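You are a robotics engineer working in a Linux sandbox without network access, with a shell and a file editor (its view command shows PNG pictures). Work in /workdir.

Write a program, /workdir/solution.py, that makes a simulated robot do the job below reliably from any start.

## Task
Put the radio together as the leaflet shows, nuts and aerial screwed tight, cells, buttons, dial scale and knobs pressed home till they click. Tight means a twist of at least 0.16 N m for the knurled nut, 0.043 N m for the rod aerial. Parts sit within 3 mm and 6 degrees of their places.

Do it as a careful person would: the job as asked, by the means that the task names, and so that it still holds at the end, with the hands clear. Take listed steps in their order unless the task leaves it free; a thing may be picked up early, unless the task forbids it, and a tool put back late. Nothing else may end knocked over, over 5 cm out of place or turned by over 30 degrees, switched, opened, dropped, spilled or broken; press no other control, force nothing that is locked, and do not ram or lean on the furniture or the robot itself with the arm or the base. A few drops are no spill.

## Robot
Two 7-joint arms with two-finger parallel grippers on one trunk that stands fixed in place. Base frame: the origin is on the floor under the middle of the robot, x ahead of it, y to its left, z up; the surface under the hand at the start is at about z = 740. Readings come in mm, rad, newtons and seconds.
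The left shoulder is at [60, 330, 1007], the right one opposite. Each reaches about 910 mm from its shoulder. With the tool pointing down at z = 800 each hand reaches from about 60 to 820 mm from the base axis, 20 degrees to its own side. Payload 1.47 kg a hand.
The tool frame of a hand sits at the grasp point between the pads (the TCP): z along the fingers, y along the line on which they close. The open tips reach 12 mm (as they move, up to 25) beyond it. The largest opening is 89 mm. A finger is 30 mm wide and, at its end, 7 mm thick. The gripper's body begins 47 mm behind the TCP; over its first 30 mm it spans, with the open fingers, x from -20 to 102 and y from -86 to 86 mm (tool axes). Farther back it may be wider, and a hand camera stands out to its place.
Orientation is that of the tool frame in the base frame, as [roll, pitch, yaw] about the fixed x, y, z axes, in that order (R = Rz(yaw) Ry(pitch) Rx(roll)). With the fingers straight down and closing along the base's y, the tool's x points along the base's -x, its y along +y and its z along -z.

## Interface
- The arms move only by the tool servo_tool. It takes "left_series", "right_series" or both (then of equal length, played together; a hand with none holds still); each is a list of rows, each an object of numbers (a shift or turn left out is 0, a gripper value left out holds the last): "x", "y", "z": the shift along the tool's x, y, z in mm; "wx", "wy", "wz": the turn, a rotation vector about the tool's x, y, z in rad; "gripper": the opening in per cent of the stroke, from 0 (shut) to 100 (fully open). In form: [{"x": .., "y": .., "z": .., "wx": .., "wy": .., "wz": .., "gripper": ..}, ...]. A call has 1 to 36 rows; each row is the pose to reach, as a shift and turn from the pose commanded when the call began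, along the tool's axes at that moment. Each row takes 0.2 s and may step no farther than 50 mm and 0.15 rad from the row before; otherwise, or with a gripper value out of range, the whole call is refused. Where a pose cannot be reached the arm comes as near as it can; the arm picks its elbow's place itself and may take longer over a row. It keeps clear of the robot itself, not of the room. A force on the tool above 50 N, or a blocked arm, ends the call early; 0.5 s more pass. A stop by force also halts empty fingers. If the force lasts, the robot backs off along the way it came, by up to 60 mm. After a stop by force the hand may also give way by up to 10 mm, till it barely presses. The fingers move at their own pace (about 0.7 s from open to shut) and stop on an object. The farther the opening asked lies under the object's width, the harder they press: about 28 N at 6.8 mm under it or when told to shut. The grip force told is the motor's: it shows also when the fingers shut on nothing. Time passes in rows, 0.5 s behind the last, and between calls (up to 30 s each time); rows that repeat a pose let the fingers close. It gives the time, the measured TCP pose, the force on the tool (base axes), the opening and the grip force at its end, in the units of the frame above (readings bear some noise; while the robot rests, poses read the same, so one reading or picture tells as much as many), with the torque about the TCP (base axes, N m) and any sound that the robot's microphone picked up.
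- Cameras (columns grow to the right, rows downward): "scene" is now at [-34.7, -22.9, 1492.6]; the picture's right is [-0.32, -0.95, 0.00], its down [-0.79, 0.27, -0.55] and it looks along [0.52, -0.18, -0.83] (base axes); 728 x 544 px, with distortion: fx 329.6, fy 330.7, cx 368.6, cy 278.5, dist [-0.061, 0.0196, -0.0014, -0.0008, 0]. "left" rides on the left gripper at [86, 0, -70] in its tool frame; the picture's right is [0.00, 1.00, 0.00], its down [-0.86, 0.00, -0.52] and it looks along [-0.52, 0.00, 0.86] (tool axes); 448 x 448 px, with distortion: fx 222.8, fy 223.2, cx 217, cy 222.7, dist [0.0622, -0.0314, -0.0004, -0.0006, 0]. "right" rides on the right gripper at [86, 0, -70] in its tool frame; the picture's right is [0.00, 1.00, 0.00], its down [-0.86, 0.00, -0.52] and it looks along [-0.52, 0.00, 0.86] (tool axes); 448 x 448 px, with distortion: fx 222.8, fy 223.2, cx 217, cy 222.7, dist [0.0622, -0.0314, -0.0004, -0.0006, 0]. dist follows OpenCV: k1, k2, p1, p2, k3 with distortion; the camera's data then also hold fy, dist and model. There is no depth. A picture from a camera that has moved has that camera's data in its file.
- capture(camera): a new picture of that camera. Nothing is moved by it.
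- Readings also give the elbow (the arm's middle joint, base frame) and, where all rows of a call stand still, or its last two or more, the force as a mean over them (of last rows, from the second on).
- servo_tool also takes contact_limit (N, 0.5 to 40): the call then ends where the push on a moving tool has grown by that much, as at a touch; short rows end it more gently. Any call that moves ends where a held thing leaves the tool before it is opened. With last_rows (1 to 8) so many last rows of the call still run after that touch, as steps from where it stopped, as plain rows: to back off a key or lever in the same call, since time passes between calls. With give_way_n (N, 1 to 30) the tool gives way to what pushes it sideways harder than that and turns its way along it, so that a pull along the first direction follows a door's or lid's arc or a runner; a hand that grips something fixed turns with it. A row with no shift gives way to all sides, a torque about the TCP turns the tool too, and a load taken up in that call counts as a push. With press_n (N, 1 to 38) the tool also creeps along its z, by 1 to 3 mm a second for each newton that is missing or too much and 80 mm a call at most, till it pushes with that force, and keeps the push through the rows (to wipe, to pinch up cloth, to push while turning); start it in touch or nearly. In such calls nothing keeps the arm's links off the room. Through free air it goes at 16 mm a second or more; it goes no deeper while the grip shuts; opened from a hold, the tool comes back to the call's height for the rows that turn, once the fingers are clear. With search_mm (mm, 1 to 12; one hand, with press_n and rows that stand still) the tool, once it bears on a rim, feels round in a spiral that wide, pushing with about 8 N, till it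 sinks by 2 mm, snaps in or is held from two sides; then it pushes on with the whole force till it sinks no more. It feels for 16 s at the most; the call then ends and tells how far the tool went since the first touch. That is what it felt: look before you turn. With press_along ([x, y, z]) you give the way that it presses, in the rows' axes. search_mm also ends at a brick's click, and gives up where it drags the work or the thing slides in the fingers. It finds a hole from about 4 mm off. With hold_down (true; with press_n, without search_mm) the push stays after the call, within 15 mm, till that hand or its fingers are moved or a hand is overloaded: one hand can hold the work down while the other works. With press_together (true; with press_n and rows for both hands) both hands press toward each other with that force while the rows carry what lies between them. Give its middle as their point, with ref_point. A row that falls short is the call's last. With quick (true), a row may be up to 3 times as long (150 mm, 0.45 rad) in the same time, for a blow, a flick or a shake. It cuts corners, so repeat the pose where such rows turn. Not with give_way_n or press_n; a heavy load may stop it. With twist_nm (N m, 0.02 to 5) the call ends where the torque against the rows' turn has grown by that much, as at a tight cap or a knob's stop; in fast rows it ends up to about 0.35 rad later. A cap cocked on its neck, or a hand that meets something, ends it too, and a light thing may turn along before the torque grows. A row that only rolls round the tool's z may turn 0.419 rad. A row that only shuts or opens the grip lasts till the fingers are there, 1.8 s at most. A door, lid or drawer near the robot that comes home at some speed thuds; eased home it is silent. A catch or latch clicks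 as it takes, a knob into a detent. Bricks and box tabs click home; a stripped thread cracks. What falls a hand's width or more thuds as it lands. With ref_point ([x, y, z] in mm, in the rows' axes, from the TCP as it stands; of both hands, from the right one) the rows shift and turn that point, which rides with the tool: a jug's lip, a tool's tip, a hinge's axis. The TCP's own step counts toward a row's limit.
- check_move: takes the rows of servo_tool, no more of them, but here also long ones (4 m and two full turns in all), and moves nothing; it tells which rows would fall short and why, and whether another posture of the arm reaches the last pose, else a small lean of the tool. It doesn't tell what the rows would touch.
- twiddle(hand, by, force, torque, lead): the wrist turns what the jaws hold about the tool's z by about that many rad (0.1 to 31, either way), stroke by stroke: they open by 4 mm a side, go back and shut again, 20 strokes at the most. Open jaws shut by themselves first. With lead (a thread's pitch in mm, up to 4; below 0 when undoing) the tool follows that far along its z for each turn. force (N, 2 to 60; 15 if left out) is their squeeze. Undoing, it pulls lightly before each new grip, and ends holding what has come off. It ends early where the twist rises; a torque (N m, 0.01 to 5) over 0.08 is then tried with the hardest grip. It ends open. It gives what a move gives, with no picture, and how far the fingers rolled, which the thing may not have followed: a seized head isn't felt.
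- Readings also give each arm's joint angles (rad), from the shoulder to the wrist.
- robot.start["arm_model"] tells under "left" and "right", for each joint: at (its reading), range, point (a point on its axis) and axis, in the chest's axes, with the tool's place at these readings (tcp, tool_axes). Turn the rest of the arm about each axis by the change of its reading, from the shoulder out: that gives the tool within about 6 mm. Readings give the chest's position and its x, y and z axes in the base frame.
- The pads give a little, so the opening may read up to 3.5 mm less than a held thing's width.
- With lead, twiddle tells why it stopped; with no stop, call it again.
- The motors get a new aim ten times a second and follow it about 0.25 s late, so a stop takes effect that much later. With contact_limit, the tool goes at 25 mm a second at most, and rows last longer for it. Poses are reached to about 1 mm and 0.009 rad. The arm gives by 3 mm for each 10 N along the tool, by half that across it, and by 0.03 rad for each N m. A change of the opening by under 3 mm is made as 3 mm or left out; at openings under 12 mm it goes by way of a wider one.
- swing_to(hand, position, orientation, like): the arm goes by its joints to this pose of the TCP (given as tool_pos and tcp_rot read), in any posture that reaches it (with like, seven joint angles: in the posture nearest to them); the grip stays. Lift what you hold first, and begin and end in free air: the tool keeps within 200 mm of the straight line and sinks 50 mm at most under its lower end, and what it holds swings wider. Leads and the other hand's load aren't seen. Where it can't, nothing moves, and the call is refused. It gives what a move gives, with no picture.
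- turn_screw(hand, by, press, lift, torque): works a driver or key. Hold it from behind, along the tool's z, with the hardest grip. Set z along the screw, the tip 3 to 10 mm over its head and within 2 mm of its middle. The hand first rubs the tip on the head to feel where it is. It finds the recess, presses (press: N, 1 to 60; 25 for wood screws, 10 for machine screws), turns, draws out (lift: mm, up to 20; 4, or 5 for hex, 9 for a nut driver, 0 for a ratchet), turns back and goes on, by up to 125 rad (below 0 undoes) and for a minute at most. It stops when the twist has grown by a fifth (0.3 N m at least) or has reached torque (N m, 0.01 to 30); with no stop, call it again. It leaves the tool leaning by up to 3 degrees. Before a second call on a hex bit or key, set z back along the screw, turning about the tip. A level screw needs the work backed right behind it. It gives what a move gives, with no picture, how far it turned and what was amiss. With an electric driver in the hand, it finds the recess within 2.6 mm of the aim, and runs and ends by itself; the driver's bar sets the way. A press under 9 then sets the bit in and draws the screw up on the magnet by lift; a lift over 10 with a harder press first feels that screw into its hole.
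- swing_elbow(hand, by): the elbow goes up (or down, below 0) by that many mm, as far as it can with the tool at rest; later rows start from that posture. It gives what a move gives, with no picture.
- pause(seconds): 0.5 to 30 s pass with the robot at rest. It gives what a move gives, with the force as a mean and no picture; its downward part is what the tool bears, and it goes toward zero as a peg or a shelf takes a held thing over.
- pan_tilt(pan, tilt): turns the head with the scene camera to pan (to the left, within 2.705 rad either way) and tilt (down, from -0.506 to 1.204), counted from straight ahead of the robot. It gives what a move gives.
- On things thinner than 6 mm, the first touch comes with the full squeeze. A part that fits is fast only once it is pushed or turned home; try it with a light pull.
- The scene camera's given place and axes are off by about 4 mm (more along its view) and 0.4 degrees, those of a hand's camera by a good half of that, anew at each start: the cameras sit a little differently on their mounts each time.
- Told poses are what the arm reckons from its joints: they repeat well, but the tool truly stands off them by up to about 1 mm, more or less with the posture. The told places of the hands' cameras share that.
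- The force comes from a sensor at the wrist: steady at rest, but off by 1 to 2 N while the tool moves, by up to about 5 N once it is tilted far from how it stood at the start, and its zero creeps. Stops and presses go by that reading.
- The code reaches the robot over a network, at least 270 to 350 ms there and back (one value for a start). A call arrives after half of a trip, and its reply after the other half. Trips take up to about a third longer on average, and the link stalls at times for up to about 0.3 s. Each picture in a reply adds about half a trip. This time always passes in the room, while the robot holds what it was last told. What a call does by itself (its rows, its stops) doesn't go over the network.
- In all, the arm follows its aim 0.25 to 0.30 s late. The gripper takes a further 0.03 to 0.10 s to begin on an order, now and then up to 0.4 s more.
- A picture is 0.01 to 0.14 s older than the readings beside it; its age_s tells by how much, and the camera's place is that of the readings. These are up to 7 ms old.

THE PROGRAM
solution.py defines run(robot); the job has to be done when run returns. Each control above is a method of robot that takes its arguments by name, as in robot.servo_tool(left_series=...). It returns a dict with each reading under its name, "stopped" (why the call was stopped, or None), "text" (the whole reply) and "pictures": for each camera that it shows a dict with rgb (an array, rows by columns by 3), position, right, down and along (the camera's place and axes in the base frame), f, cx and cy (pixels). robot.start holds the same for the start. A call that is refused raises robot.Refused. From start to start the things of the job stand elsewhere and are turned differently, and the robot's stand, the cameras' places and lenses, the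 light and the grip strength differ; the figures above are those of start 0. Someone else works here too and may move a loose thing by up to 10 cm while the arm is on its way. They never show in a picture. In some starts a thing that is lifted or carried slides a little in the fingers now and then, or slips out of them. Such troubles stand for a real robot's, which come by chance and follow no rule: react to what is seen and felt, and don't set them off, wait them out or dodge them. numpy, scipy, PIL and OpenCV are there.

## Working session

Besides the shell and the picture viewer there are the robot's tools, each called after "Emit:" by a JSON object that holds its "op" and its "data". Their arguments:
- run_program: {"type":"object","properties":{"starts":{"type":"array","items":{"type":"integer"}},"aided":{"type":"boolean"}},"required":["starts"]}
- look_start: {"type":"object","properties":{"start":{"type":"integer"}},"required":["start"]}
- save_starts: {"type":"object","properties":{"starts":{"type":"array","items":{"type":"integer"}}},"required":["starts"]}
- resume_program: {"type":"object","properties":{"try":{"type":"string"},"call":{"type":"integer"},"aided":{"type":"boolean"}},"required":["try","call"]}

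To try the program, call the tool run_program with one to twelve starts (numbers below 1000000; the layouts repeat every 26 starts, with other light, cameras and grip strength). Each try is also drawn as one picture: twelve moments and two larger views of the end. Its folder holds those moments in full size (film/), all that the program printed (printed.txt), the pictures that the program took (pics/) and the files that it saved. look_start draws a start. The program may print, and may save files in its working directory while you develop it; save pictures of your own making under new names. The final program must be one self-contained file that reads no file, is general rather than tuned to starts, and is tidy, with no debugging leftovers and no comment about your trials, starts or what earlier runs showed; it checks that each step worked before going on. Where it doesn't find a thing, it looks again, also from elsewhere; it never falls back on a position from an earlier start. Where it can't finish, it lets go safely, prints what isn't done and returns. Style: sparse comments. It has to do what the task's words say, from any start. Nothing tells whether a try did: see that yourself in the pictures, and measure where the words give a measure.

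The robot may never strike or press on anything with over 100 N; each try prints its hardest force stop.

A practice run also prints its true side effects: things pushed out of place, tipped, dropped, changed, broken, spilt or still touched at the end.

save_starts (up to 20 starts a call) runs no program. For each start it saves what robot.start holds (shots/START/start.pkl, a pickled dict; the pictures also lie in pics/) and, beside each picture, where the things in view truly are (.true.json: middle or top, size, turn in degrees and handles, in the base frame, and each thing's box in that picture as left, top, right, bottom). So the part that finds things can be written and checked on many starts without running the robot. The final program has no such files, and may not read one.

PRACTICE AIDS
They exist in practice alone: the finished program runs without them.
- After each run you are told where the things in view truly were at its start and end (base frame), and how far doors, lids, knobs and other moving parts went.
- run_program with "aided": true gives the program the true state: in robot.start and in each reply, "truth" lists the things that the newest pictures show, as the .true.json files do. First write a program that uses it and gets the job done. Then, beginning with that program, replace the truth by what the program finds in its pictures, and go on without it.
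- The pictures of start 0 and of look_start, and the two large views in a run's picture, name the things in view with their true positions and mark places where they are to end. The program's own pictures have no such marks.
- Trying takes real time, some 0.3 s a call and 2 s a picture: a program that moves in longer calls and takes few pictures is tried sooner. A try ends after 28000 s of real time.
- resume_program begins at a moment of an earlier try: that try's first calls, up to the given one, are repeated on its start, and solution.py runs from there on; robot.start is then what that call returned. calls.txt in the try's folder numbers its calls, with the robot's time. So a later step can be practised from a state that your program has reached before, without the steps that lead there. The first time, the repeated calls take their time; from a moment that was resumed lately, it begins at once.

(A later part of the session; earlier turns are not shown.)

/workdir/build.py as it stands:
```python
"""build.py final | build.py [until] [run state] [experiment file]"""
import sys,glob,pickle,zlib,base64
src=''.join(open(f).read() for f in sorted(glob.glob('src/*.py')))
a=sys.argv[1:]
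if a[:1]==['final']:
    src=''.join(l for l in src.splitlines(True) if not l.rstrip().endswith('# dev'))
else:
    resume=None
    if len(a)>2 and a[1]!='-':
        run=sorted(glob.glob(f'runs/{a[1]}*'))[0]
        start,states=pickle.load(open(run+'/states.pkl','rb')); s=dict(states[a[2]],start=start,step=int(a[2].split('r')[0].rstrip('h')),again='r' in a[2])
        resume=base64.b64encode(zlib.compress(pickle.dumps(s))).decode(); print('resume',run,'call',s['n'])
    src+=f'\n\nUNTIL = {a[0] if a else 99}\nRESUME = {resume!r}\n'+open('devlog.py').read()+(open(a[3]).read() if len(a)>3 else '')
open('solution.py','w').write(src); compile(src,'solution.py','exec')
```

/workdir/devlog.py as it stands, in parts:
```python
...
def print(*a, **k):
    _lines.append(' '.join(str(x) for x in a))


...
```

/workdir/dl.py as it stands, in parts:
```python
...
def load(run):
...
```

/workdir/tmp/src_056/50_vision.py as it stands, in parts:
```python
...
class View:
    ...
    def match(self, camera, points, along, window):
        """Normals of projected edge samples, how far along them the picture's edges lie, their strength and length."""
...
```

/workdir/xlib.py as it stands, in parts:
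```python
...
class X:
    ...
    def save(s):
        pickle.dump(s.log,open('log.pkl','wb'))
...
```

View /workdir/tmp/a.png

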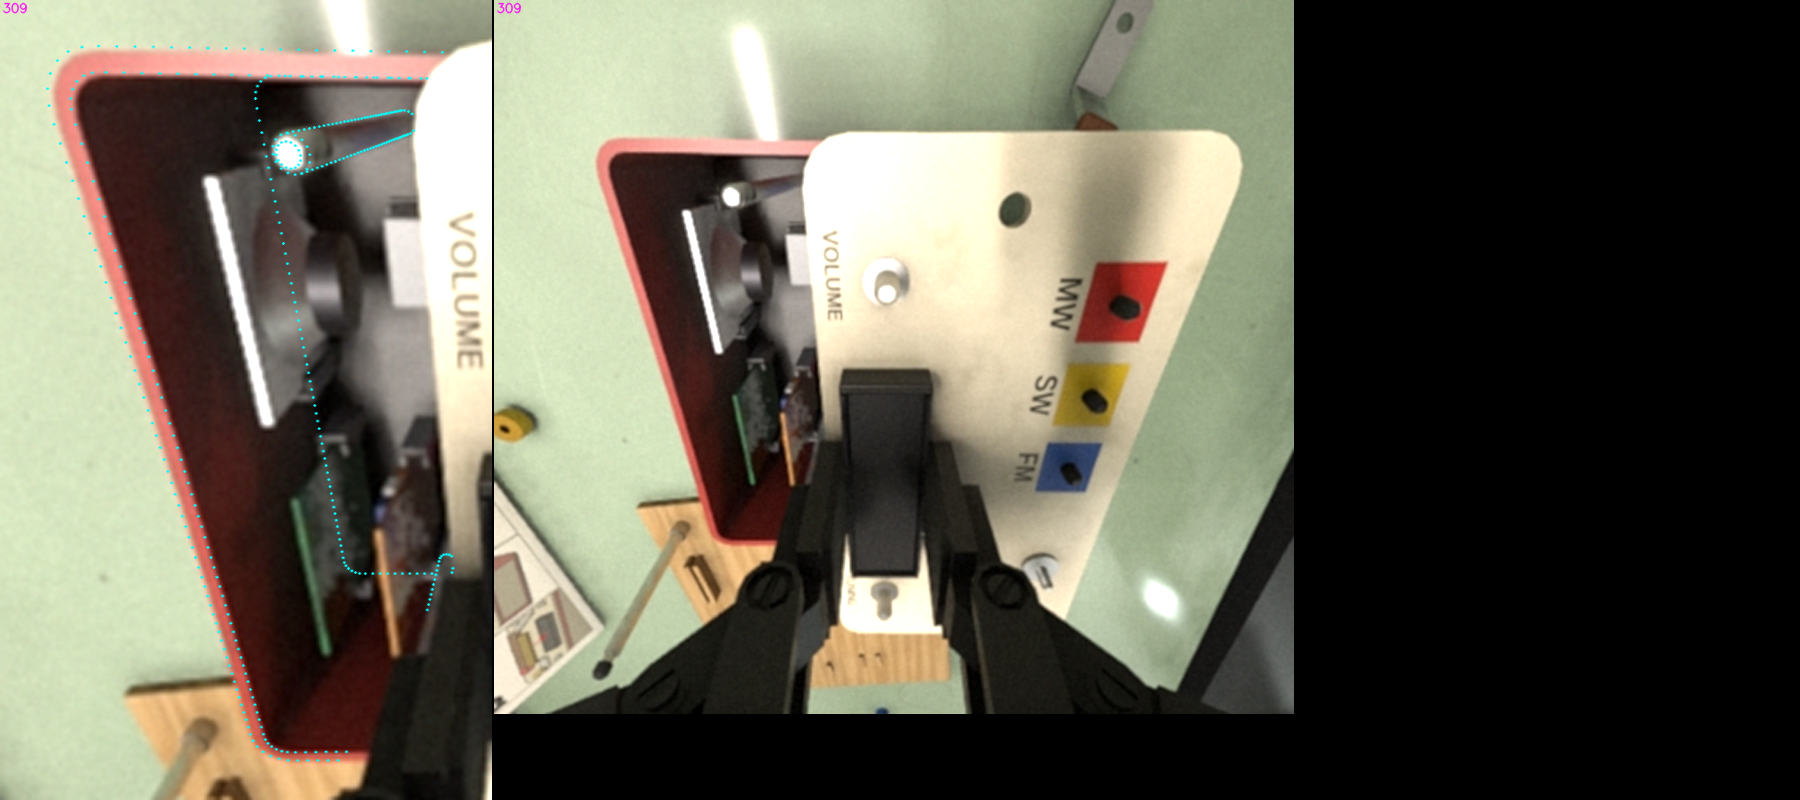

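```bash
cd /workdir && python3 build.py final && cp -r src tmp/src_058 && grep -c "" solution.py && grep -n "dev\b\|UNTIL" solution.py | head -3
```

```text
2220
```

Emit:
{"op": "run_program", "data": {"starts": [133,134,135,136,137,138,139,140,141]}}

```text
start 133: the program ran to its end; ended at 1588 s after 652 calls; force stops 0; side effects: none; picture: runs/058_start133/film.png
truly, at the start (base frame, mm): radio chassis middle [529.0, -406.0, 796.0], turned -86.0 degrees; transformer middle [701.0, -393.0, 751.0], turned -133.0 degrees; square speaker middle [551.0, 13.0, 758.0], turned -154.0 degrees; amplifier board middle [654.0, -113.0, 783.0], turned -90.0 degrees; tuner board middle [655.0, -189.0, 778.0], turned -90.0 degrees; ferrite rod middle [798.0, -28.0, 746.0], turned 81.0 degrees; radio cabinet middle [703.0, -673.0, 784.0], turned -103.0 degrees; control panel middle [386.0, -711.0, 750.0], turned 10.0 degrees; carrying handle middle [645.0, -467.0, 758.0], turned -78.0 degrees; radio cell middle [752.0, -46.0, 753.0], turned 101.0 degrees; radio cell middle [316.0, 10.0, 753.0], turned 7.0 degrees; radio cell middle [535.0, -265.0, 761.0], turned 149.0 degrees; knurled nut middle [478.0, -95.0, 754.0], turned 171.0 degrees; knurled nut middle [404.0, -195.0, 746.0], turned 49.0 degrees; red band button middle [381.0, -22.0, 746.0], turned -15.0 degrees; yellow band button middle [405.0, 37.0, 746.0], turned -32.0 degrees
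truly, at the end (base frame, mm): radio chassis middle [531.0, -407.0, 796.0], turned -85.0 degrees; square speaker middle [503.0, -371.0, 780.0], turned -175.0 degrees; radio cabinet middle [531.0, -407.0, 790.0], turned -85.0 degrees; control panel middle [531.0, -407.0, 839.0], turned -85.0 degrees; carrying handle middle [531.0, -407.0, 856.0], turned -85.0 degrees; radio cell middle [560.0, -458.0, 764.0], turned -85.0 degrees; knurled nut middle [537.0, -482.0, 848.0], turned 106.0 degrees; knurled nut middle [525.0, -332.0, 848.0], turned 20.0 degrees; red band button middle [555.0, -351.0, 845.0], turned -41.0 degrees; yellow band button middle [557.0, -377.0, 845.0], turned -74.0 degrees; volume knob middle [498.0, -350.0, 847.0], turned -58.0 degrees; tuning knob middle [508.0, -469.0, 847.0], turned -14.0 degrees; dial scale middle [503.0, -409.0, 850.0], turned -85.0 degrees; rod aerial middle [564.0, -448.0, 895.0], turned -117.0 degrees; battery carton middle [455.0, 418.0, 748.0], turned -95.0 degrees; brown return box right front ear middle [438.0, 515.0, 741.0], turned to -0.0 degrees (shut 90.0, open 0.0)
truly, parts that move: brown return box right front ear turns from 90 (shut) to 0 (open) degrees: -0 at the start, -0 to -0 on the way, -0 at the end
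The radio is put together.

start 134: the program ran to its end; ended at 2267 s after 1055 calls; force stops 0; side effects: none; picture: runs/058_start134/film.png
truly, at the start (base frame, mm): radio chassis middle [552.0, -323.0, 796.0], turned -77.0 degrees; transformer middle [627.0, 58.0, 759.0], turned 24.0 degrees; square speaker middle [568.0, 41.0, 761.0], turned 81.0 degrees; amplifier board middle [654.0, -13.0, 783.0], turned -90.0 degrees; tuner board middle [655.0, -89.0, 778.0], turned -90.0 degrees; ferrite rod middle [505.0, 214.0, 746.0], turned 106.0 degrees; radio cabinet middle [632.0, -569.0, 784.0], turned -9.0 degrees; control panel middle [338.0, -487.0, 750.0], turned 80.0 degrees; carrying handle middle [359.0, -329.0, 758.0], turned 12.0 degrees; radio cell middle [364.0, 141.0, 753.0], turned -173.0 degrees; radio cell middle [715.0, -311.0, 753.0], turned -63.0 degrees; radio cell middle [285.0, -129.0, 753.0], turned -127.0 degrees; knurled nut middle [818.0, -60.0, 746.0], turned -162.0 degrees; knurled nut middle [772.0, -93.0, 746.0], turned 133.0 degrees; red band button middle [575.0, -120.0, 754.0], turned -179.0 degrees; yellow band button middle [285.0, 46.0, 746.0], turned -171.0 degrees
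truly, at the end (base frame, mm): radio chassis middle [550.0, -322.0, 796.0], turned -78.0 degrees; transformer middle [543.0, -280.0, 762.0], turned -78.0 degrees; square speaker middle [518.0, -290.0, 780.0], turned 102.0 degrees; amplifier board middle [551.0, -360.0, 786.0], turned -78.0 degrees; tuner board middle [527.0, -368.0, 781.0], turned -78.0 degrees; ferrite rod middle [575.0, -317.0, 797.0], turned -78.0 degrees; radio cabinet middle [867.0, 1.0, 786.0], turned 51.0 degrees; control panel middle [338.0, -487.0, 750.0], turned 80.0 degrees; carrying handle middle [359.0, -329.0, 758.0], turned 12.0 degrees; radio cell middle [563.0, -264.0, 764.0], turned -78.0 degrees; radio cell middle [575.0, -316.0, 764.0], turned -78.0 degrees; knurled nut middle [359.0, 1.0, 746.0], turned -88.0 degrees; red band button middle [575.0, -120.0, 754.0], turned -179.0 degrees; yellow band button middle [285.0, 46.0, 746.0], turned -171.0 degrees; blue band button middle [437.0, 90.0, 746.0], turned 73.0 degrees; volume knob middle [360.0, -90.0, 748.0], turned 72.0 degrees
cabinet: the cabinet has slipped out of the right hand
cabinet: the cabinet cannot be held as its place asks
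cabinet: the cabinet cannot be held as its place asks
cabinet: the cabinet cannot be held as its place asks
cabinet: the cabinet cannot be held as its place asks
cabinet: the right hand met something over the cabinet
cabinet: the right hand met something over the cabinet
cabinet: the right hand met something over the cabinet
cabinet: the left hand met something over the cabinet
cabinet: the right hand met something over the cabinet
cabinet: the left hand met something over the cabinet
cabinet: the right hand met something over the cabinet
the cabinet could not be fitted
Not done: cabinet, panel, handle, nut, nut, red button, yellow button, blue button, dial scale, volume knob, tuning knob, aerial

start 135: the program ran to its end; ended at 1517 s after 662 calls; force stops 0; side effects: none; picture: runs/058_start135/film.png
truly, at the start (base frame, mm): radio chassis middle [419.0, -288.0, 796.0], turned -67.0 degrees; transformer middle [732.0, 83.0, 751.0], turned 26.0 degrees; square speaker middle [360.0, 96.0, 750.0], turned -112.0 degrees; amplifier board middle [654.0, -13.0, 783.0], turned -90.0 degrees; tuner board middle [655.0, -89.0, 778.0], turned -90.0 degrees; ferrite rod middle [804.0, 28.0, 746.0], turned -160.0 degrees; radio cabinet middle [703.0, -617.0, 784.0], turned 100.0 degrees; control panel middle [431.0, -552.0, 750.0], turned -156.0 degrees; carrying handle middle [645.0, -295.0, 758.0], turned -90.0 degrees; radio cell middle [529.0, -120.0, 761.0], turned -35.0 degrees; radio cell middle [700.0, -281.0, 753.0], turned -56.0 degrees; radio cell middle [376.0, -142.0, 753.0], turned 52.0 degrees; knurled nut middle [364.0, -74.0, 746.0], turned 111.0 degrees; knurled nut middle [320.0, -127.0, 746.0], turned 157.0 degrees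; red band button middle [460.0, 113.0, 754.0], turned -85.0 degrees; yellow band button middle [538.0, -344.0, 746.0], turned -47.0 degrees
truly, at the end (base frame, mm): radio chassis middle [411.0, -290.0, 796.0], turned -69.0 degrees; square speaker middle [374.0, -263.0, 780.0], turned 21.0 degrees; radio cabinet middle [411.0, -290.0, 790.0], turned -69.0 degrees; control panel middle [411.0, -289.0, 839.0], turned -69.0 degrees; carrying handle middle [411.0, -289.0, 856.0], turned 111.0 degrees; knurled nut middle [437.0, -360.0, 848.0], turned 37.0 degrees; knurled nut middle [384.0, -220.0, 848.0], turned 117.0 degrees; red band button middle [418.0, -229.0, 845.0], turned -119.0 degrees; yellow band button middle [428.0, -253.0, 845.0], turned -24.0 degrees; blue band button middle [437.0, -277.0, 845.0], turned -143.0 degrees; volume knob middle [363.0, -243.0, 847.0], turned -42.0 degrees; tuning knob middle [406.0, -355.0, 847.0], turned -68.0 degrees; dial scale middle [384.0, -299.0, 850.0], turned -69.0 degrees; rod aerial middle [453.0, -320.0, 895.0], turned -103.0 degrees; battery carton middle [455.0, 518.0, 748.0], turned -95.0 degrees; brown return box right front ear middle [438.0, 615.0, 741.0], turned to -0.0 degrees (shut 90.0, open 0.0)
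truly, parts that move: brown return box right front ear turns from 90 (shut) to 0 (open) degrees: -0 at the start, -0 to -0 on the way, -0 at the end
The radio is put together.

start 136: the program ran to its end; ended at 1614 s after 713 calls; force stops 0; side effects: none; picture: runs/058_start136/film.png
truly, at the start (base frame, mm): radio chassis middle [537.0, -304.0, 796.0], turned -84.0 degrees; transformer middle [765.0, 36.0, 751.0], turned 123.0 degrees; square speaker middle [591.0, -129.0, 761.0], turned -171.0 degrees; amplifier board middle [654.0, -13.0, 783.0], turned -90.0 degrees; tuner board middle [655.0, -89.0, 778.0], turned -90.0 degrees; ferrite rod middle [411.0, -3.0, 749.0], turned 30.0 degrees; radio cabinet middle [722.0, -603.0, 784.0], turned 86.0 degrees; control panel middle [466.0, -537.0, 750.0], turned 15.0 degrees; carrying handle middle [664.0, -340.0, 758.0], turned 73.0 degrees; radio cell middle [828.0, 43.0, 753.0], turned -83.0 degrees; radio cell middle [421.0, 170.0, 753.0], turned -74.0 degrees; radio cell middle [393.0, 62.0, 753.0], turned 172.0 degrees; knurled nut middle [586.0, -42.0, 754.0], turned 101.0 degrees; knurled nut middle [324.0, -200.0, 746.0], turned -97.0 degrees; red band button middle [658.0, 185.0, 746.0], turned -40.0 degrees; yellow band button middle [481.0, -128.0, 754.0], turned 13.0 degrees
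truly, at the end (base frame, mm): radio chassis middle [535.0, -304.0, 796.0], turned -85.0 degrees; radio cabinet middle [536.0, -304.0, 790.0], turned -85.0 degrees; control panel middle [536.0, -304.0, 839.0], turned -85.0 degrees; carrying handle middle [536.0, -304.0, 856.0], turned -85.0 degrees; knurled nut middle [542.0, -379.0, 848.0], turned 73.0 degrees; knurled nut middle [529.0, -230.0, 848.0], turned -137.0 degrees; red band button middle [560.0, -247.0, 845.0], turned -110.0 degrees; yellow band button middle [562.0, -273.0, 845.0], turned -6.0 degrees; volume knob middle [502.0, -246.0, 847.0], turned 140.0 degrees; tuning knob middle [513.0, -366.0, 847.0], turned 150.0 degrees; dial scale middle [508.0, -306.0, 850.0], turned -85.0 degrees; rod aerial middle [568.0, -345.0, 895.0], turned -84.0 degrees; battery carton middle [455.0, 518.0, 748.0], turned -95.0 degrees; brown return box right front ear middle [438.0, 615.0, 741.0], turned to -0.0 degrees (shut 90.0, open 0.0); earphone case middle [580.0, 513.0, 750.0], turned -90.0 degrees; brown return box right side middle [528.0, 615.0, 741.0], turned to 0.0 degrees (shut 90.0, open 0.0)
truly, parts that move: brown return box right front ear turns from 90 (shut) to 0 (open) degrees: -0 at the start, -0 to -0 on the way, -0 at the end; brown return box right side turns from 90 (shut) to 0 (open) degrees: 0 at the start, 0 to 0 on the way, 0 at the end
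The radio is put together.

start 137: the program ran to its end; ended at 1537 s after 652 calls; force stops 0; side effects: none; picture: runs/058_start137/film.png
truly, at the start (base frame, mm): radio chassis middle [443.0, -304.0, 796.0], turned 95.0 degrees; transformer middle [620.0, -26.0, 759.0], turned 87.0 degrees; square speaker middle [757.0, 74.0, 750.0], turned -121.0 degrees; amplifier board middle [654.0, -13.0, 783.0], turned -90.0 degrees; tuner board middle [655.0, -89.0, 778.0], turned -90.0 degrees; ferrite rod middle [534.0, 65.0, 754.0], turned -90.0 degrees; radio cabinet middle [699.0, -600.0, 784.0], turned 120.0 degrees; control panel middle [464.0, -510.0, 750.0], turned -49.0 degrees; carrying handle middle [659.0, -283.0, 758.0], turned -143.0 degrees; radio cell middle [623.0, 65.0, 761.0], turned 42.0 degrees; radio cell middle [560.0, 181.0, 753.0], turned 162.0 degrees; radio cell middle [595.0, -158.0, 761.0], turned -24.0 degrees; knurled nut middle [401.0, -143.0, 746.0], turned -88.0 degrees; knurled nut middle [323.0, -12.0, 746.0], turned -177.0 degrees; red band button middle [488.0, -48.0, 754.0], turned -55.0 degrees; yellow band button middle [439.0, 38.0, 748.0], turned -91.0 degrees
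truly, at the end (base frame, mm): radio chassis middle [445.0, -304.0, 796.0], turned 93.0 degrees; radio cabinet middle [445.0, -304.0, 790.0], turned 93.0 degrees; control panel middle [445.0, -304.0, 839.0], turned 93.0 degrees; carrying handle middle [444.0, -304.0, 856.0], turned 93.0 degrees; knurled nut middle [448.0, -379.0, 848.0], turned -144.0 degrees; knurled nut middle [441.0, -229.0, 848.0], turned 132.0 degrees; red band button middle [419.0, -359.0, 845.0], turned -83.0 degrees; yellow band button middle [418.0, -333.0, 845.0], turned 174.0 degrees; blue band button middle [416.0, -307.0, 845.0], turned 133.0 degrees; volume knob middle [476.0, -362.0, 847.0], turned 102.0 degrees; tuning knob middle [470.0, -242.0, 847.0], turned -140.0 degrees; dial scale middle [473.0, -302.0, 850.0], turned 93.0 degrees; rod aerial middle [414.0, -261.0, 895.0], turned -86.0 degrees; battery carton middle [455.0, 518.0, 748.0], turned -95.0 degrees; brown return box right front ear middle [438.0, 615.0, 741.0], turned to -0.0 degrees (shut 90.0, open 0.0); earphone case middle [580.0, 513.0, 750.0], turned -90.0 degrees
truly, parts that move: brown return box right front ear turns from 90 (shut) to 0 (open) degrees: -0 at the start, -0 to -0 on the way, -0 at the end
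The radio is put together.

start 138: the program ran to its end; ended at 1875 s after 833 calls; force stops 0; side effects: none; picture: runs/058_start138/film.png
truly, at the start (base frame, mm): radio chassis middle [366.0, -276.0, 796.0], turned 145.0 degrees; transformer middle [427.0, 193.0, 751.0], turned -157.0 degrees; square speaker middle [672.0, 169.0, 750.0], turned -15.0 degrees; amplifier board middle [654.0, -13.0, 783.0], turned -90.0 degrees; tuner board middle [655.0, -89.0, 778.0], turned -90.0 degrees; ferrite rod middle [479.0, 41.0, 755.0], turned 17.0 degrees; radio cabinet middle [630.0, -578.0, 784.0], turned 12.0 degrees; control panel middle [426.0, -573.0, 750.0], turned 118.0 degrees; carrying handle middle [487.0, -419.0, 758.0], turned -19.0 degrees; radio cell middle [582.0, 31.0, 761.0], turned 93.0 degrees; radio cell middle [382.0, -137.0, 753.0], turned 90.0 degrees; radio cell middle [680.0, -306.0, 753.0], turned -100.0 degrees; knurled nut middle [579.0, -269.0, 746.0], turned 10.0 degrees; knurled nut middle [486.0, 90.0, 754.0], turned 145.0 degrees; red band button middle [561.0, 168.0, 746.0], turned -105.0 degrees; yellow band button middle [660.0, -208.0, 746.0], turned 10.0 degrees
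truly, at the end (base frame, mm): radio chassis middle [365.0, -270.0, 796.0], turned 141.0 degrees; radio cabinet middle [365.0, -270.0, 790.0], turned 141.0 degrees; control panel middle [365.0, -270.0, 839.0], turned 141.0 degrees; carrying handle middle [364.0, -270.0, 856.0], turned -39.0 degrees; knurled nut middle [423.0, -317.0, 848.0], turned -20.0 degrees; knurled nut middle [306.0, -223.0, 848.0], turned 72.0 degrees; red band button middle [389.0, -326.0, 845.0], turned -106.0 degrees; yellow band button middle [369.0, -310.0, 845.0], turned 14.0 degrees; blue band button middle [349.0, -294.0, 845.0], turned -26.0 degrees; volume knob middle [430.0, -286.0, 847.0], turned -79.0 degrees; tuning knob middle [336.0, -210.0, 847.0], turned -25.0 degrees; dial scale middle [383.0, -248.0, 850.0], turned 141.0 degrees; rod aerial middle [313.0, -265.0, 895.0], turned 46.0 degrees; battery carton middle [455.0, 518.0, 748.0], turned -95.0 degrees; brown return box right front ear middle [438.0, 615.0, 741.0], turned to -0.0 degrees (shut 90.0, open 0.0); earphone case middle [580.0, 513.0, 750.0], turned -90.0 degrees
truly, parts that move: brown return box right front ear turns from 90 (shut) to 0 (open) degrees: -0 at the start, -0 to -0 on the way, -0 at the end
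cell: the cell has slipped out of the right hand
nut: the nut has slipped out of the right hand
nut: the nut has slipped out of the right hand
blue button: the blue button has slipped out of the left hand
The radio is put together.

start 139: the program ran to its end; ended at 1928 s after 848 calls; force stops 0; side effects: none; picture: runs/058_start139/film.png
truly, at the start (base frame, mm): radio chassis middle [439.0, -344.0, 796.0], turned -112.0 degrees; transformer middle [584.0, 50.0, 759.0], turned 137.0 degrees; square speaker middle [689.0, 198.0, 750.0], turned -172.0 degrees; amplifier board middle [654.0, -13.0, 783.0], turned -90.0 degrees; tuner board middle [655.0, -89.0, 778.0], turned -90.0 degrees; ferrite rod middle [518.0, 98.0, 754.0], turned -98.0 degrees; radio cabinet middle [606.0, -546.0, 784.0], turned -82.0 degrees; control panel middle [428.0, -600.0, 750.0], turned 89.0 degrees; carrying handle middle [625.0, -221.0, 758.0], turned 8.0 degrees; radio cell middle [638.0, 171.0, 753.0], turned -50.0 degrees; radio cell middle [705.0, -77.0, 753.0], turned -104.0 degrees; radio cell middle [409.0, -48.0, 753.0], turned 147.0 degrees; knurled nut middle [770.0, 66.0, 746.0], turned -42.0 degrees; knurled nut middle [469.0, -9.0, 754.0], turned -98.0 degrees; red band button middle [551.0, -98.0, 754.0], turned 164.0 degrees; yellow band button middle [700.0, -173.0, 746.0], turned 129.0 degrees
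truly, at the end (base frame, mm): radio chassis middle [442.0, -345.0, 796.0], turned -113.0 degrees; radio cabinet middle [442.0, -345.0, 790.0], turned -113.0 degrees; control panel middle [442.0, -345.0, 839.0], turned -113.0 degrees; carrying handle middle [442.0, -345.0, 856.0], turned 67.0 degrees; knurled nut middle [413.0, -414.0, 848.0], turned 6.0 degrees; knurled nut middle [471.0, -276.0, 848.0], turned -143.0 degrees; red band button middle [490.0, -306.0, 845.0], turned 123.0 degrees; blue band button middle [470.0, -354.0, 845.0], turned -104.0 degrees; volume knob middle [440.0, -279.0, 847.0], turned -98.0 degrees; tuning knob middle [393.0, -389.0, 847.0], turned -172.0 degrees; dial scale middle [416.0, -334.0, 850.0], turned -113.0 degrees; rod aerial middle [452.0, -397.0, 895.0], turned -111.0 degrees; battery carton middle [455.0, 518.0, 748.0], turned -95.0 degrees; earphone case middle [580.0, 513.0, 750.0], turned -90.0 degrees; brown return box right side middle [528.0, 615.0, 741.0], turned to 0.0 degrees (shut 90.0, open 0.0)
truly, parts that move: brown return box right side turns from 90 (shut) to 0 (open) degrees: 0 at the start, 0 to 0 on the way, 0 at the end
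transformer: the transformer has slipped out of the right hand
transformer: the right hand met something over the transformer
cell: the cell has slipped out of the right hand
The radio is put together.

start 140: the program ran to its end; ended at 1743 s after 767 calls; force stops 0; side effects: none; picture: runs/058_start140/film.png
truly, at the start (base frame, mm): radio chassis middle [540.0, -282.0, 796.0], turned -93.0 degrees; transformer middle [407.0, -76.0, 751.0], turned -83.0 degrees; square speaker middle [283.0, 143.0, 750.0], turned -137.0 degrees; amplifier board middle [654.0, -13.0, 783.0], turned -90.0 degrees; tuner board middle [655.0, -89.0, 778.0], turned -90.0 degrees; ferrite rod middle [413.0, -187.0, 746.0], turned -26.0 degrees; radio cabinet middle [667.0, -554.0, 784.0], turned 42.0 degrees; control panel middle [315.0, -374.0, 750.0], turned 56.0 degrees; carrying handle middle [653.0, -296.0, 758.0], turned -79.0 degrees; radio cell middle [549.0, -141.0, 761.0], turned -100.0 degrees; radio cell middle [702.0, 73.0, 758.0], turned -157.0 degrees; radio cell middle [775.0, 119.0, 753.0], turned 166.0 degrees; knurled nut middle [439.0, -280.0, 746.0], turned 19.0 degrees; red band button middle [501.0, 65.0, 754.0], turned -40.0 degrees; yellow band button middle [560.0, 215.0, 746.0], turned -11.0 degrees; blue band button middle [433.0, -100.0, 748.0], turned 93.0 degrees
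truly, at the end (base frame, mm): radio chassis middle [537.0, -280.0, 796.0], turned -93.0 degrees; radio cabinet middle [537.0, -280.0, 790.0], turned -93.0 degrees; control panel middle [537.0, -280.0, 839.0], turned -93.0 degrees; carrying handle middle [537.0, -279.0, 856.0], turned 87.0 degrees; knurled nut middle [532.0, -354.0, 848.0], turned -94.0 degrees; knurled nut middle [541.0, -205.0, 848.0], turned -118.0 degrees; red band button middle [569.0, -227.0, 845.0], turned -82.0 degrees; volume knob middle [512.0, -218.0, 847.0], turned -68.0 degrees; tuning knob middle [506.0, -338.0, 847.0], turned -75.0 degrees; dial scale middle [509.0, -278.0, 850.0], turned -93.0 degrees; rod aerial middle [564.0, -325.0, 895.0], turned -100.0 degrees; battery carton middle [455.0, 518.0, 748.0], turned -95.0 degrees; brown return box right front ear middle [438.0, 615.0, 741.0], turned to -0.0 degrees (shut 90.0, open 0.0); earphone case middle [580.0, 513.0, 750.0], turned -90.0 degrees; brown return box right side middle [528.0, 615.0, 741.0], turned to 0.0 degrees (shut 90.0, open 0.0)
truly, parts that move: brown return box right front ear turns from 90 (shut) to 0 (open) degrees: -0 at the start, -0 to -0 on the way, -0 at the end; brown return box right side turns from 90 (shut) to 0 (open) degrees: 0 at the start, 0 to 0 on the way, 0 at the end
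The radio is put together.

start 141: the program ran to its end; ended at 1662 s after 713 calls; force stops 0; side effects: none; picture: runs/058_start141/film.png
truly, at the start (base frame, mm): radio chassis middle [608.0, -351.0, 796.0], turned 66.0 degrees; transformer middle [339.0, 0.0, 751.0], turned -53.0 degrees; square speaker middle [692.0, 173.0, 750.0], turned -99.0 degrees; amplifier board middle [699.0, -20.0, 783.0], turned -90.0 degrees; tuner board middle [700.0, -96.0, 778.0], turned -90.0 degrees; ferrite rod middle [338.0, 130.0, 746.0], turned -44.0 degrees; radio cabinet middle [753.0, -603.0, 784.0], turned 124.0 degrees; control panel middle [561.0, -611.0, 750.0], turned 58.0 degrees; carrying handle middle [395.0, -331.0, 758.0], turned -45.0 degrees; radio cell middle [524.0, -50.0, 761.0], turned 20.0 degrees; radio cell middle [639.0, -145.0, 761.0], turned -73.0 degrees; radio cell middle [412.0, -87.0, 753.0], turned 107.0 degrees; knurled nut middle [770.0, 29.0, 746.0], turned -67.0 degrees; knurled nut middle [555.0, -220.0, 746.0], turned -145.0 degrees; red band button middle [498.0, -235.0, 746.0], turned -10.0 degrees; yellow band button middle [784.0, -151.0, 746.0], turned -49.0 degrees
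truly, at the end (base frame, mm): radio chassis middle [601.0, -351.0, 796.0], turned 63.0 degrees; radio cabinet middle [601.0, -352.0, 790.0], turned 63.0 degrees; control panel middle [601.0, -352.0, 839.0], turned 63.0 degrees; carrying handle middle [601.0, -351.0, 856.0], turned 63.0 degrees; knurled nut middle [635.0, -285.0, 848.0], turned -145.0 degrees; knurled nut middle [567.0, -418.0, 848.0], turned -156.0 degrees; red band button middle [551.0, -386.0, 845.0], turned -47.0 degrees; yellow band button middle [563.0, -363.0, 846.0], turned 73.0 degrees; blue band button middle [575.0, -340.0, 845.0], turned -135.0 degrees; volume knob middle [598.0, -418.0, 847.0], turned 59.0 degrees; tuning knob middle [654.0, -311.0, 847.0], turned -130.0 degrees; dial scale middle [626.0, -364.0, 850.0], turned 63.0 degrees; rod aerial middle [596.0, -299.0, 895.0], turned -92.0 degrees; battery carton middle [505.0, 518.0, 748.0], turned -95.0 degrees; brown return box right front ear middle [488.0, 615.0, 741.0], turned to -0.0 degrees (shut 90.0, open 0.0)
truly, parts that move: brown return box right front ear turns from 90 (shut) to 0 (open) degrees: -0 at the start, -0 to -0 on the way, -0 at the end
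The radio is put together.
```

View /workdir/runs/058_start134/film.png

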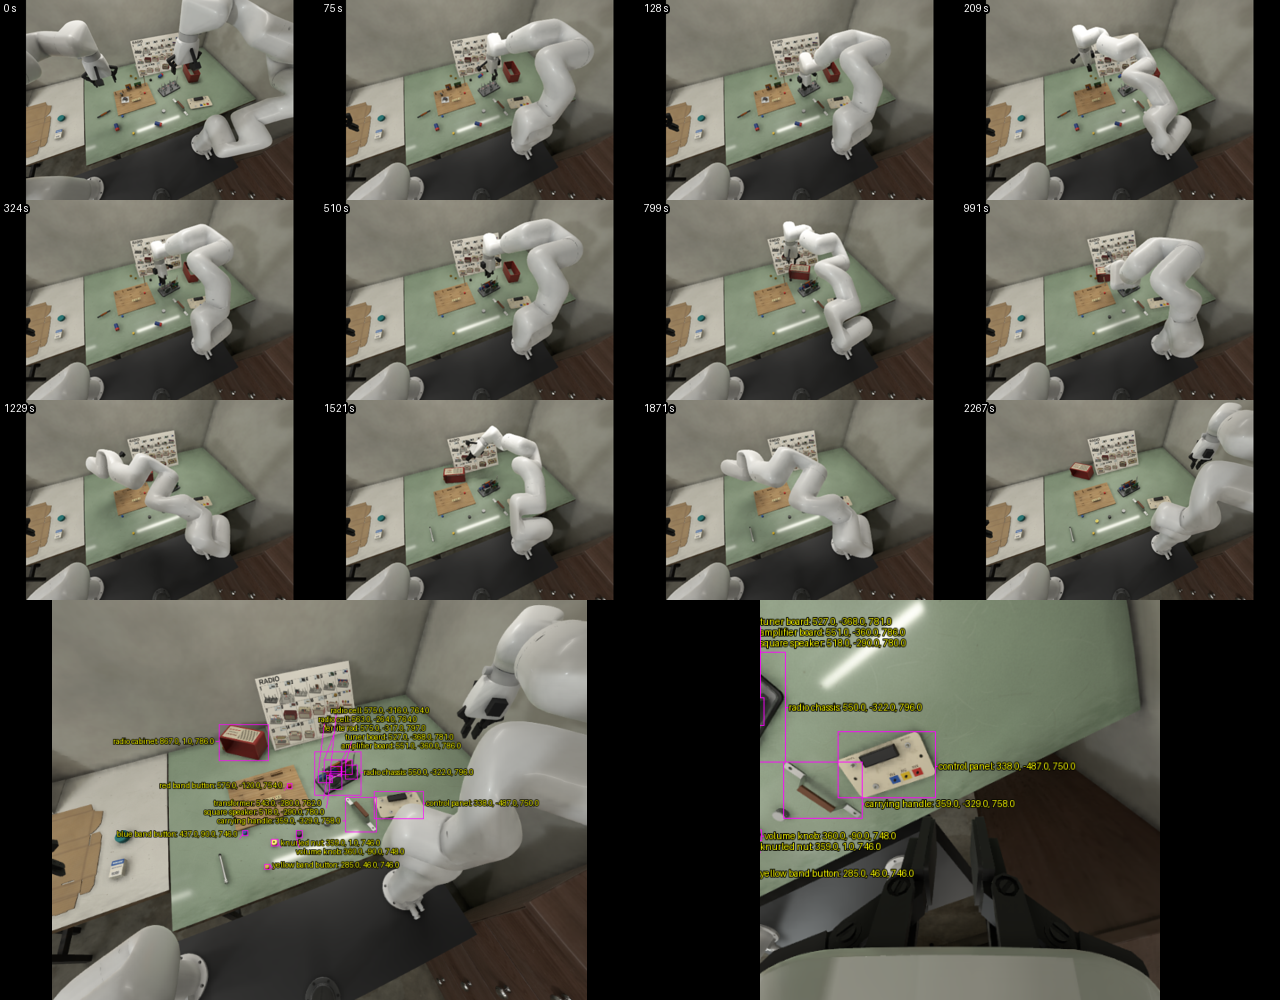

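```bash
cd /workdir; ls runs/058_start134/pics | grep png | sort -n | sed -n 70,200p | tr '\n' ' '; ls e*.py; cat e12.py
```

```text
358_right.png 360_right.png 369_right.png 371_right.png 373_right.png 384_right.png 386_right.png 388_right.png 397_right.png 399_right.png 401_right.png 413_right.png 415_right.png 417_right.png 422_right.png 428_right.png 442_right.png 444_right.png 447_right.png 449_right.png 451_right.png 453_right.png 455_right.png 468_right.png 470_right.png 472_right.png 482_right.png 485_right.png 490_right.png 501_right.png 503_right.png 507_right.png 519_right.png 521_right.png 525_right.png 535_right.png 537_right.png 542_right.png 551_right.png 555_right.png 559_right.png 561_right.png 566_right.png 577_right.png 579_right.png 584_right.png 595_right.png 598_right.png 602_right.png 612_right.png 616_right.png 620_right.png 630_right.png 633_right.png 637_right.png 648_right.png 651_right.png 655_right.png 664_right.png 666_right.png 668_right.png 670_right.png 673_right.png 675_right.png 677_right.png 679_right.png 681_left.png 683_left.png 686_left.png 688_left.png 692_right.png 694_right.png 698_right.png 701_right.png 703_right.png 721_right.png 723_right.png 727_right.png 738_right.png 740_right.png 746_right.png 756_right.png 758_right.png 762_right.png 774_right.png 776_right.png 781_right.png 793_right.png 795_right.png 797_right.png 806_right.png 810_right.png 815_right.png 820_right.png 828_right.png 830_right.png 832_right.png 836_right.png 841_right.png 843_right.png 852_right.png 856_right.png 861_right.png 865_right.png 874_right.png 876_right.png 878_right.png 880_right.png 882_right.png 884_right.png 886_right.png 888_right.png 890_left.png 893_left.png 895_left.png 897_left.png 901_right.png 903_right.png 907_right.png 917_right.png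 919_right.png 924_right.png 933_right.png 935_right.png 939_right.png 951_left.png 953_left.png 957_left.png 965_right.png 967_right.png 970_right.png e1.py
e10.py
e11.py
e12.py
e2.py
e3.py
e4.py
e5.py
e6.py
e7.py
e8.py
e9.py
ed.py

_lift12, _screw12, _do12, DROPPED, ATTEMPTS = Hand.lift, Job.screw, Job.do, set(), 7


def _drop_lift(hand):
    _lift12(hand)
    thing = hand.held
    if thing.kind in DROPPED or thing.kind in ('blue button', 'yellow button'):
        return
    DROPPED.add(thing.kind)
    rng = np.random.default_rng(int(abs(sum(LOG.start['right_tool_pos'])) * 10) * 100 + hand.world.things.index(thing))
    for _ in range(30):
        A = shifted(hand.aim, Z * rng.uniform(10, 60))
        a = rng.uniform(0, 6.28)
        B = nudged(A, np.r_[np.array([np.cos(a), np.sin(a), 0]) * rng.uniform(20, 70), rng.uniform(-0.3, 0.3, 3) * (0.3 if thing.kind in ('cabinet', 'panel') else 1)])
        if np.isfinite(hand.solve([A, B], hand.joints)[1]).all() and hand.clearance([A, *between(A, B)]) > 4:
            hand.glide(A, B)
            print('  DROP', thing.kind, thing.middle)
            hand.let_go(min(hand.width + 25, STROKE)); hand.call('pause', seconds=1)
            hand.glide(shifted(hand.aim, 40 * Z))
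            raise Trouble('test drop')


def _do_on(self, step):
    try:
        _do12(self, step)
    except Trouble as e:
        if step.kind in ('cabinet', 'panel', 'handle'): raise
        print('Not fitted', step.kind); step.thing.mounted = False
        for hand in self.hands:
            if hand.held: self.set_down(hand)


Hand.lift, Job.screw, Job.do = _drop_lift, lambda self, step: step.kind == 'aerial' or _screw12(self, step), _do_on
```

```bash
cd /workdir && python3 - <<'EOF'
from PIL import Image
import json,glob,re
R='runs/058_start134/pics/'
ns=sorted(int(re.match(r'\d+',f.split('/')[-1]).group()) for f in glob.glob(R+'*_right.png'))
sel=[n for n in ns if 300<n<375][-12:]
ims=[Image.open(R+f'{n:03d}_right.png') for n in sel]
W=Image.new('RGB',(448*4,448*3))
for i,im in enumerate(ims): W.paste(im,((i%4)*448,(i//4)*448))
W.save('tmp/a.png'); print([(n,json.load(open(R+f'{n:03d}_right.json'))['position']) for n in sel])
EOF
sed -n 290,345p runs/058_start134/calls.txt | tr '\n' ';'
```

```text
[(320, [718.5, -538.6, 956.5]), (332, [520.8, -506.2, 976.5]), (339, [567.3, -680.6, 976.6]), (342, [648.6, -337.7, 1036.1]), (344, [741.9, -432.2, 1035.8]), (346, [648.3, -525.9, 1036.0]), (356, [670.0, -505.2, 1036.2]), (358, [763.3, -411.8, 1035.1]), (360, [622.3, -331.1, 1036.3]), (369, [670.8, -500.1, 1036.5]), (371, [763.9, -406.0, 1035.6]), (373, [623.4, -324.7, 1035.7])]
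290 544.5 s servo_tool;291 544.9 s capture;292 549.6 s servo_tool;293 557.7 s servo_tool;294 559.1 s servo_tool;295 562.6 s swing_to;296 565.0 s servo_tool;297 565.3 s capture;298 573.5 s servo_tool;299 575.7 s swing_to;300 576.0 s capture;301 579.0 s swing_to;302 579.3 s capture;303 582.3 s swing_to;304 582.6 s capture;305 598.4 s swing_to;306 599.6 s servo_tool;307 602.1 s servo_tool;308 605.8 s servo_tool;309 608.2 s servo_tool;310 609.4 s servo_tool;311 611.4 s servo_tool;312 613.2 s swing_to;313 613.5 s capture;314 616.5 s swing_to;315 616.8 s capture;316 620.5 s swing_to;317 620.8 s capture;318 639.5 s swing_to;319 641.0 s servo_tool;320 643.1 s servo_tool;321 644.5 s servo_tool;322 645.7 s servo_tool;323 647.4 s servo_tool;324 649.2 s swing_to;325 649.5 s capture;326 652.5 s swing_to;327 652.9 s capture;328 656.5 s swing_to;329 656.8 s capture;330 677.7 s swing_to;331 679.0 s servo_tool;332 681.9 s servo_tool;333 685.5 s servo_tool;334 687.6 s servo_tool;335 689.1 s servo_tool;336 690.3 s servo_tool;337 692.2 s servo_tool;338 694.5 s swing_to;339 694.8 s capture;340 697.8 s swing_to;341 698.1 s capture;342 702.3 s swing_to;343 702.6 s capture;344 718.2 s swing_to;345 719.7 s servo_tool;
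```

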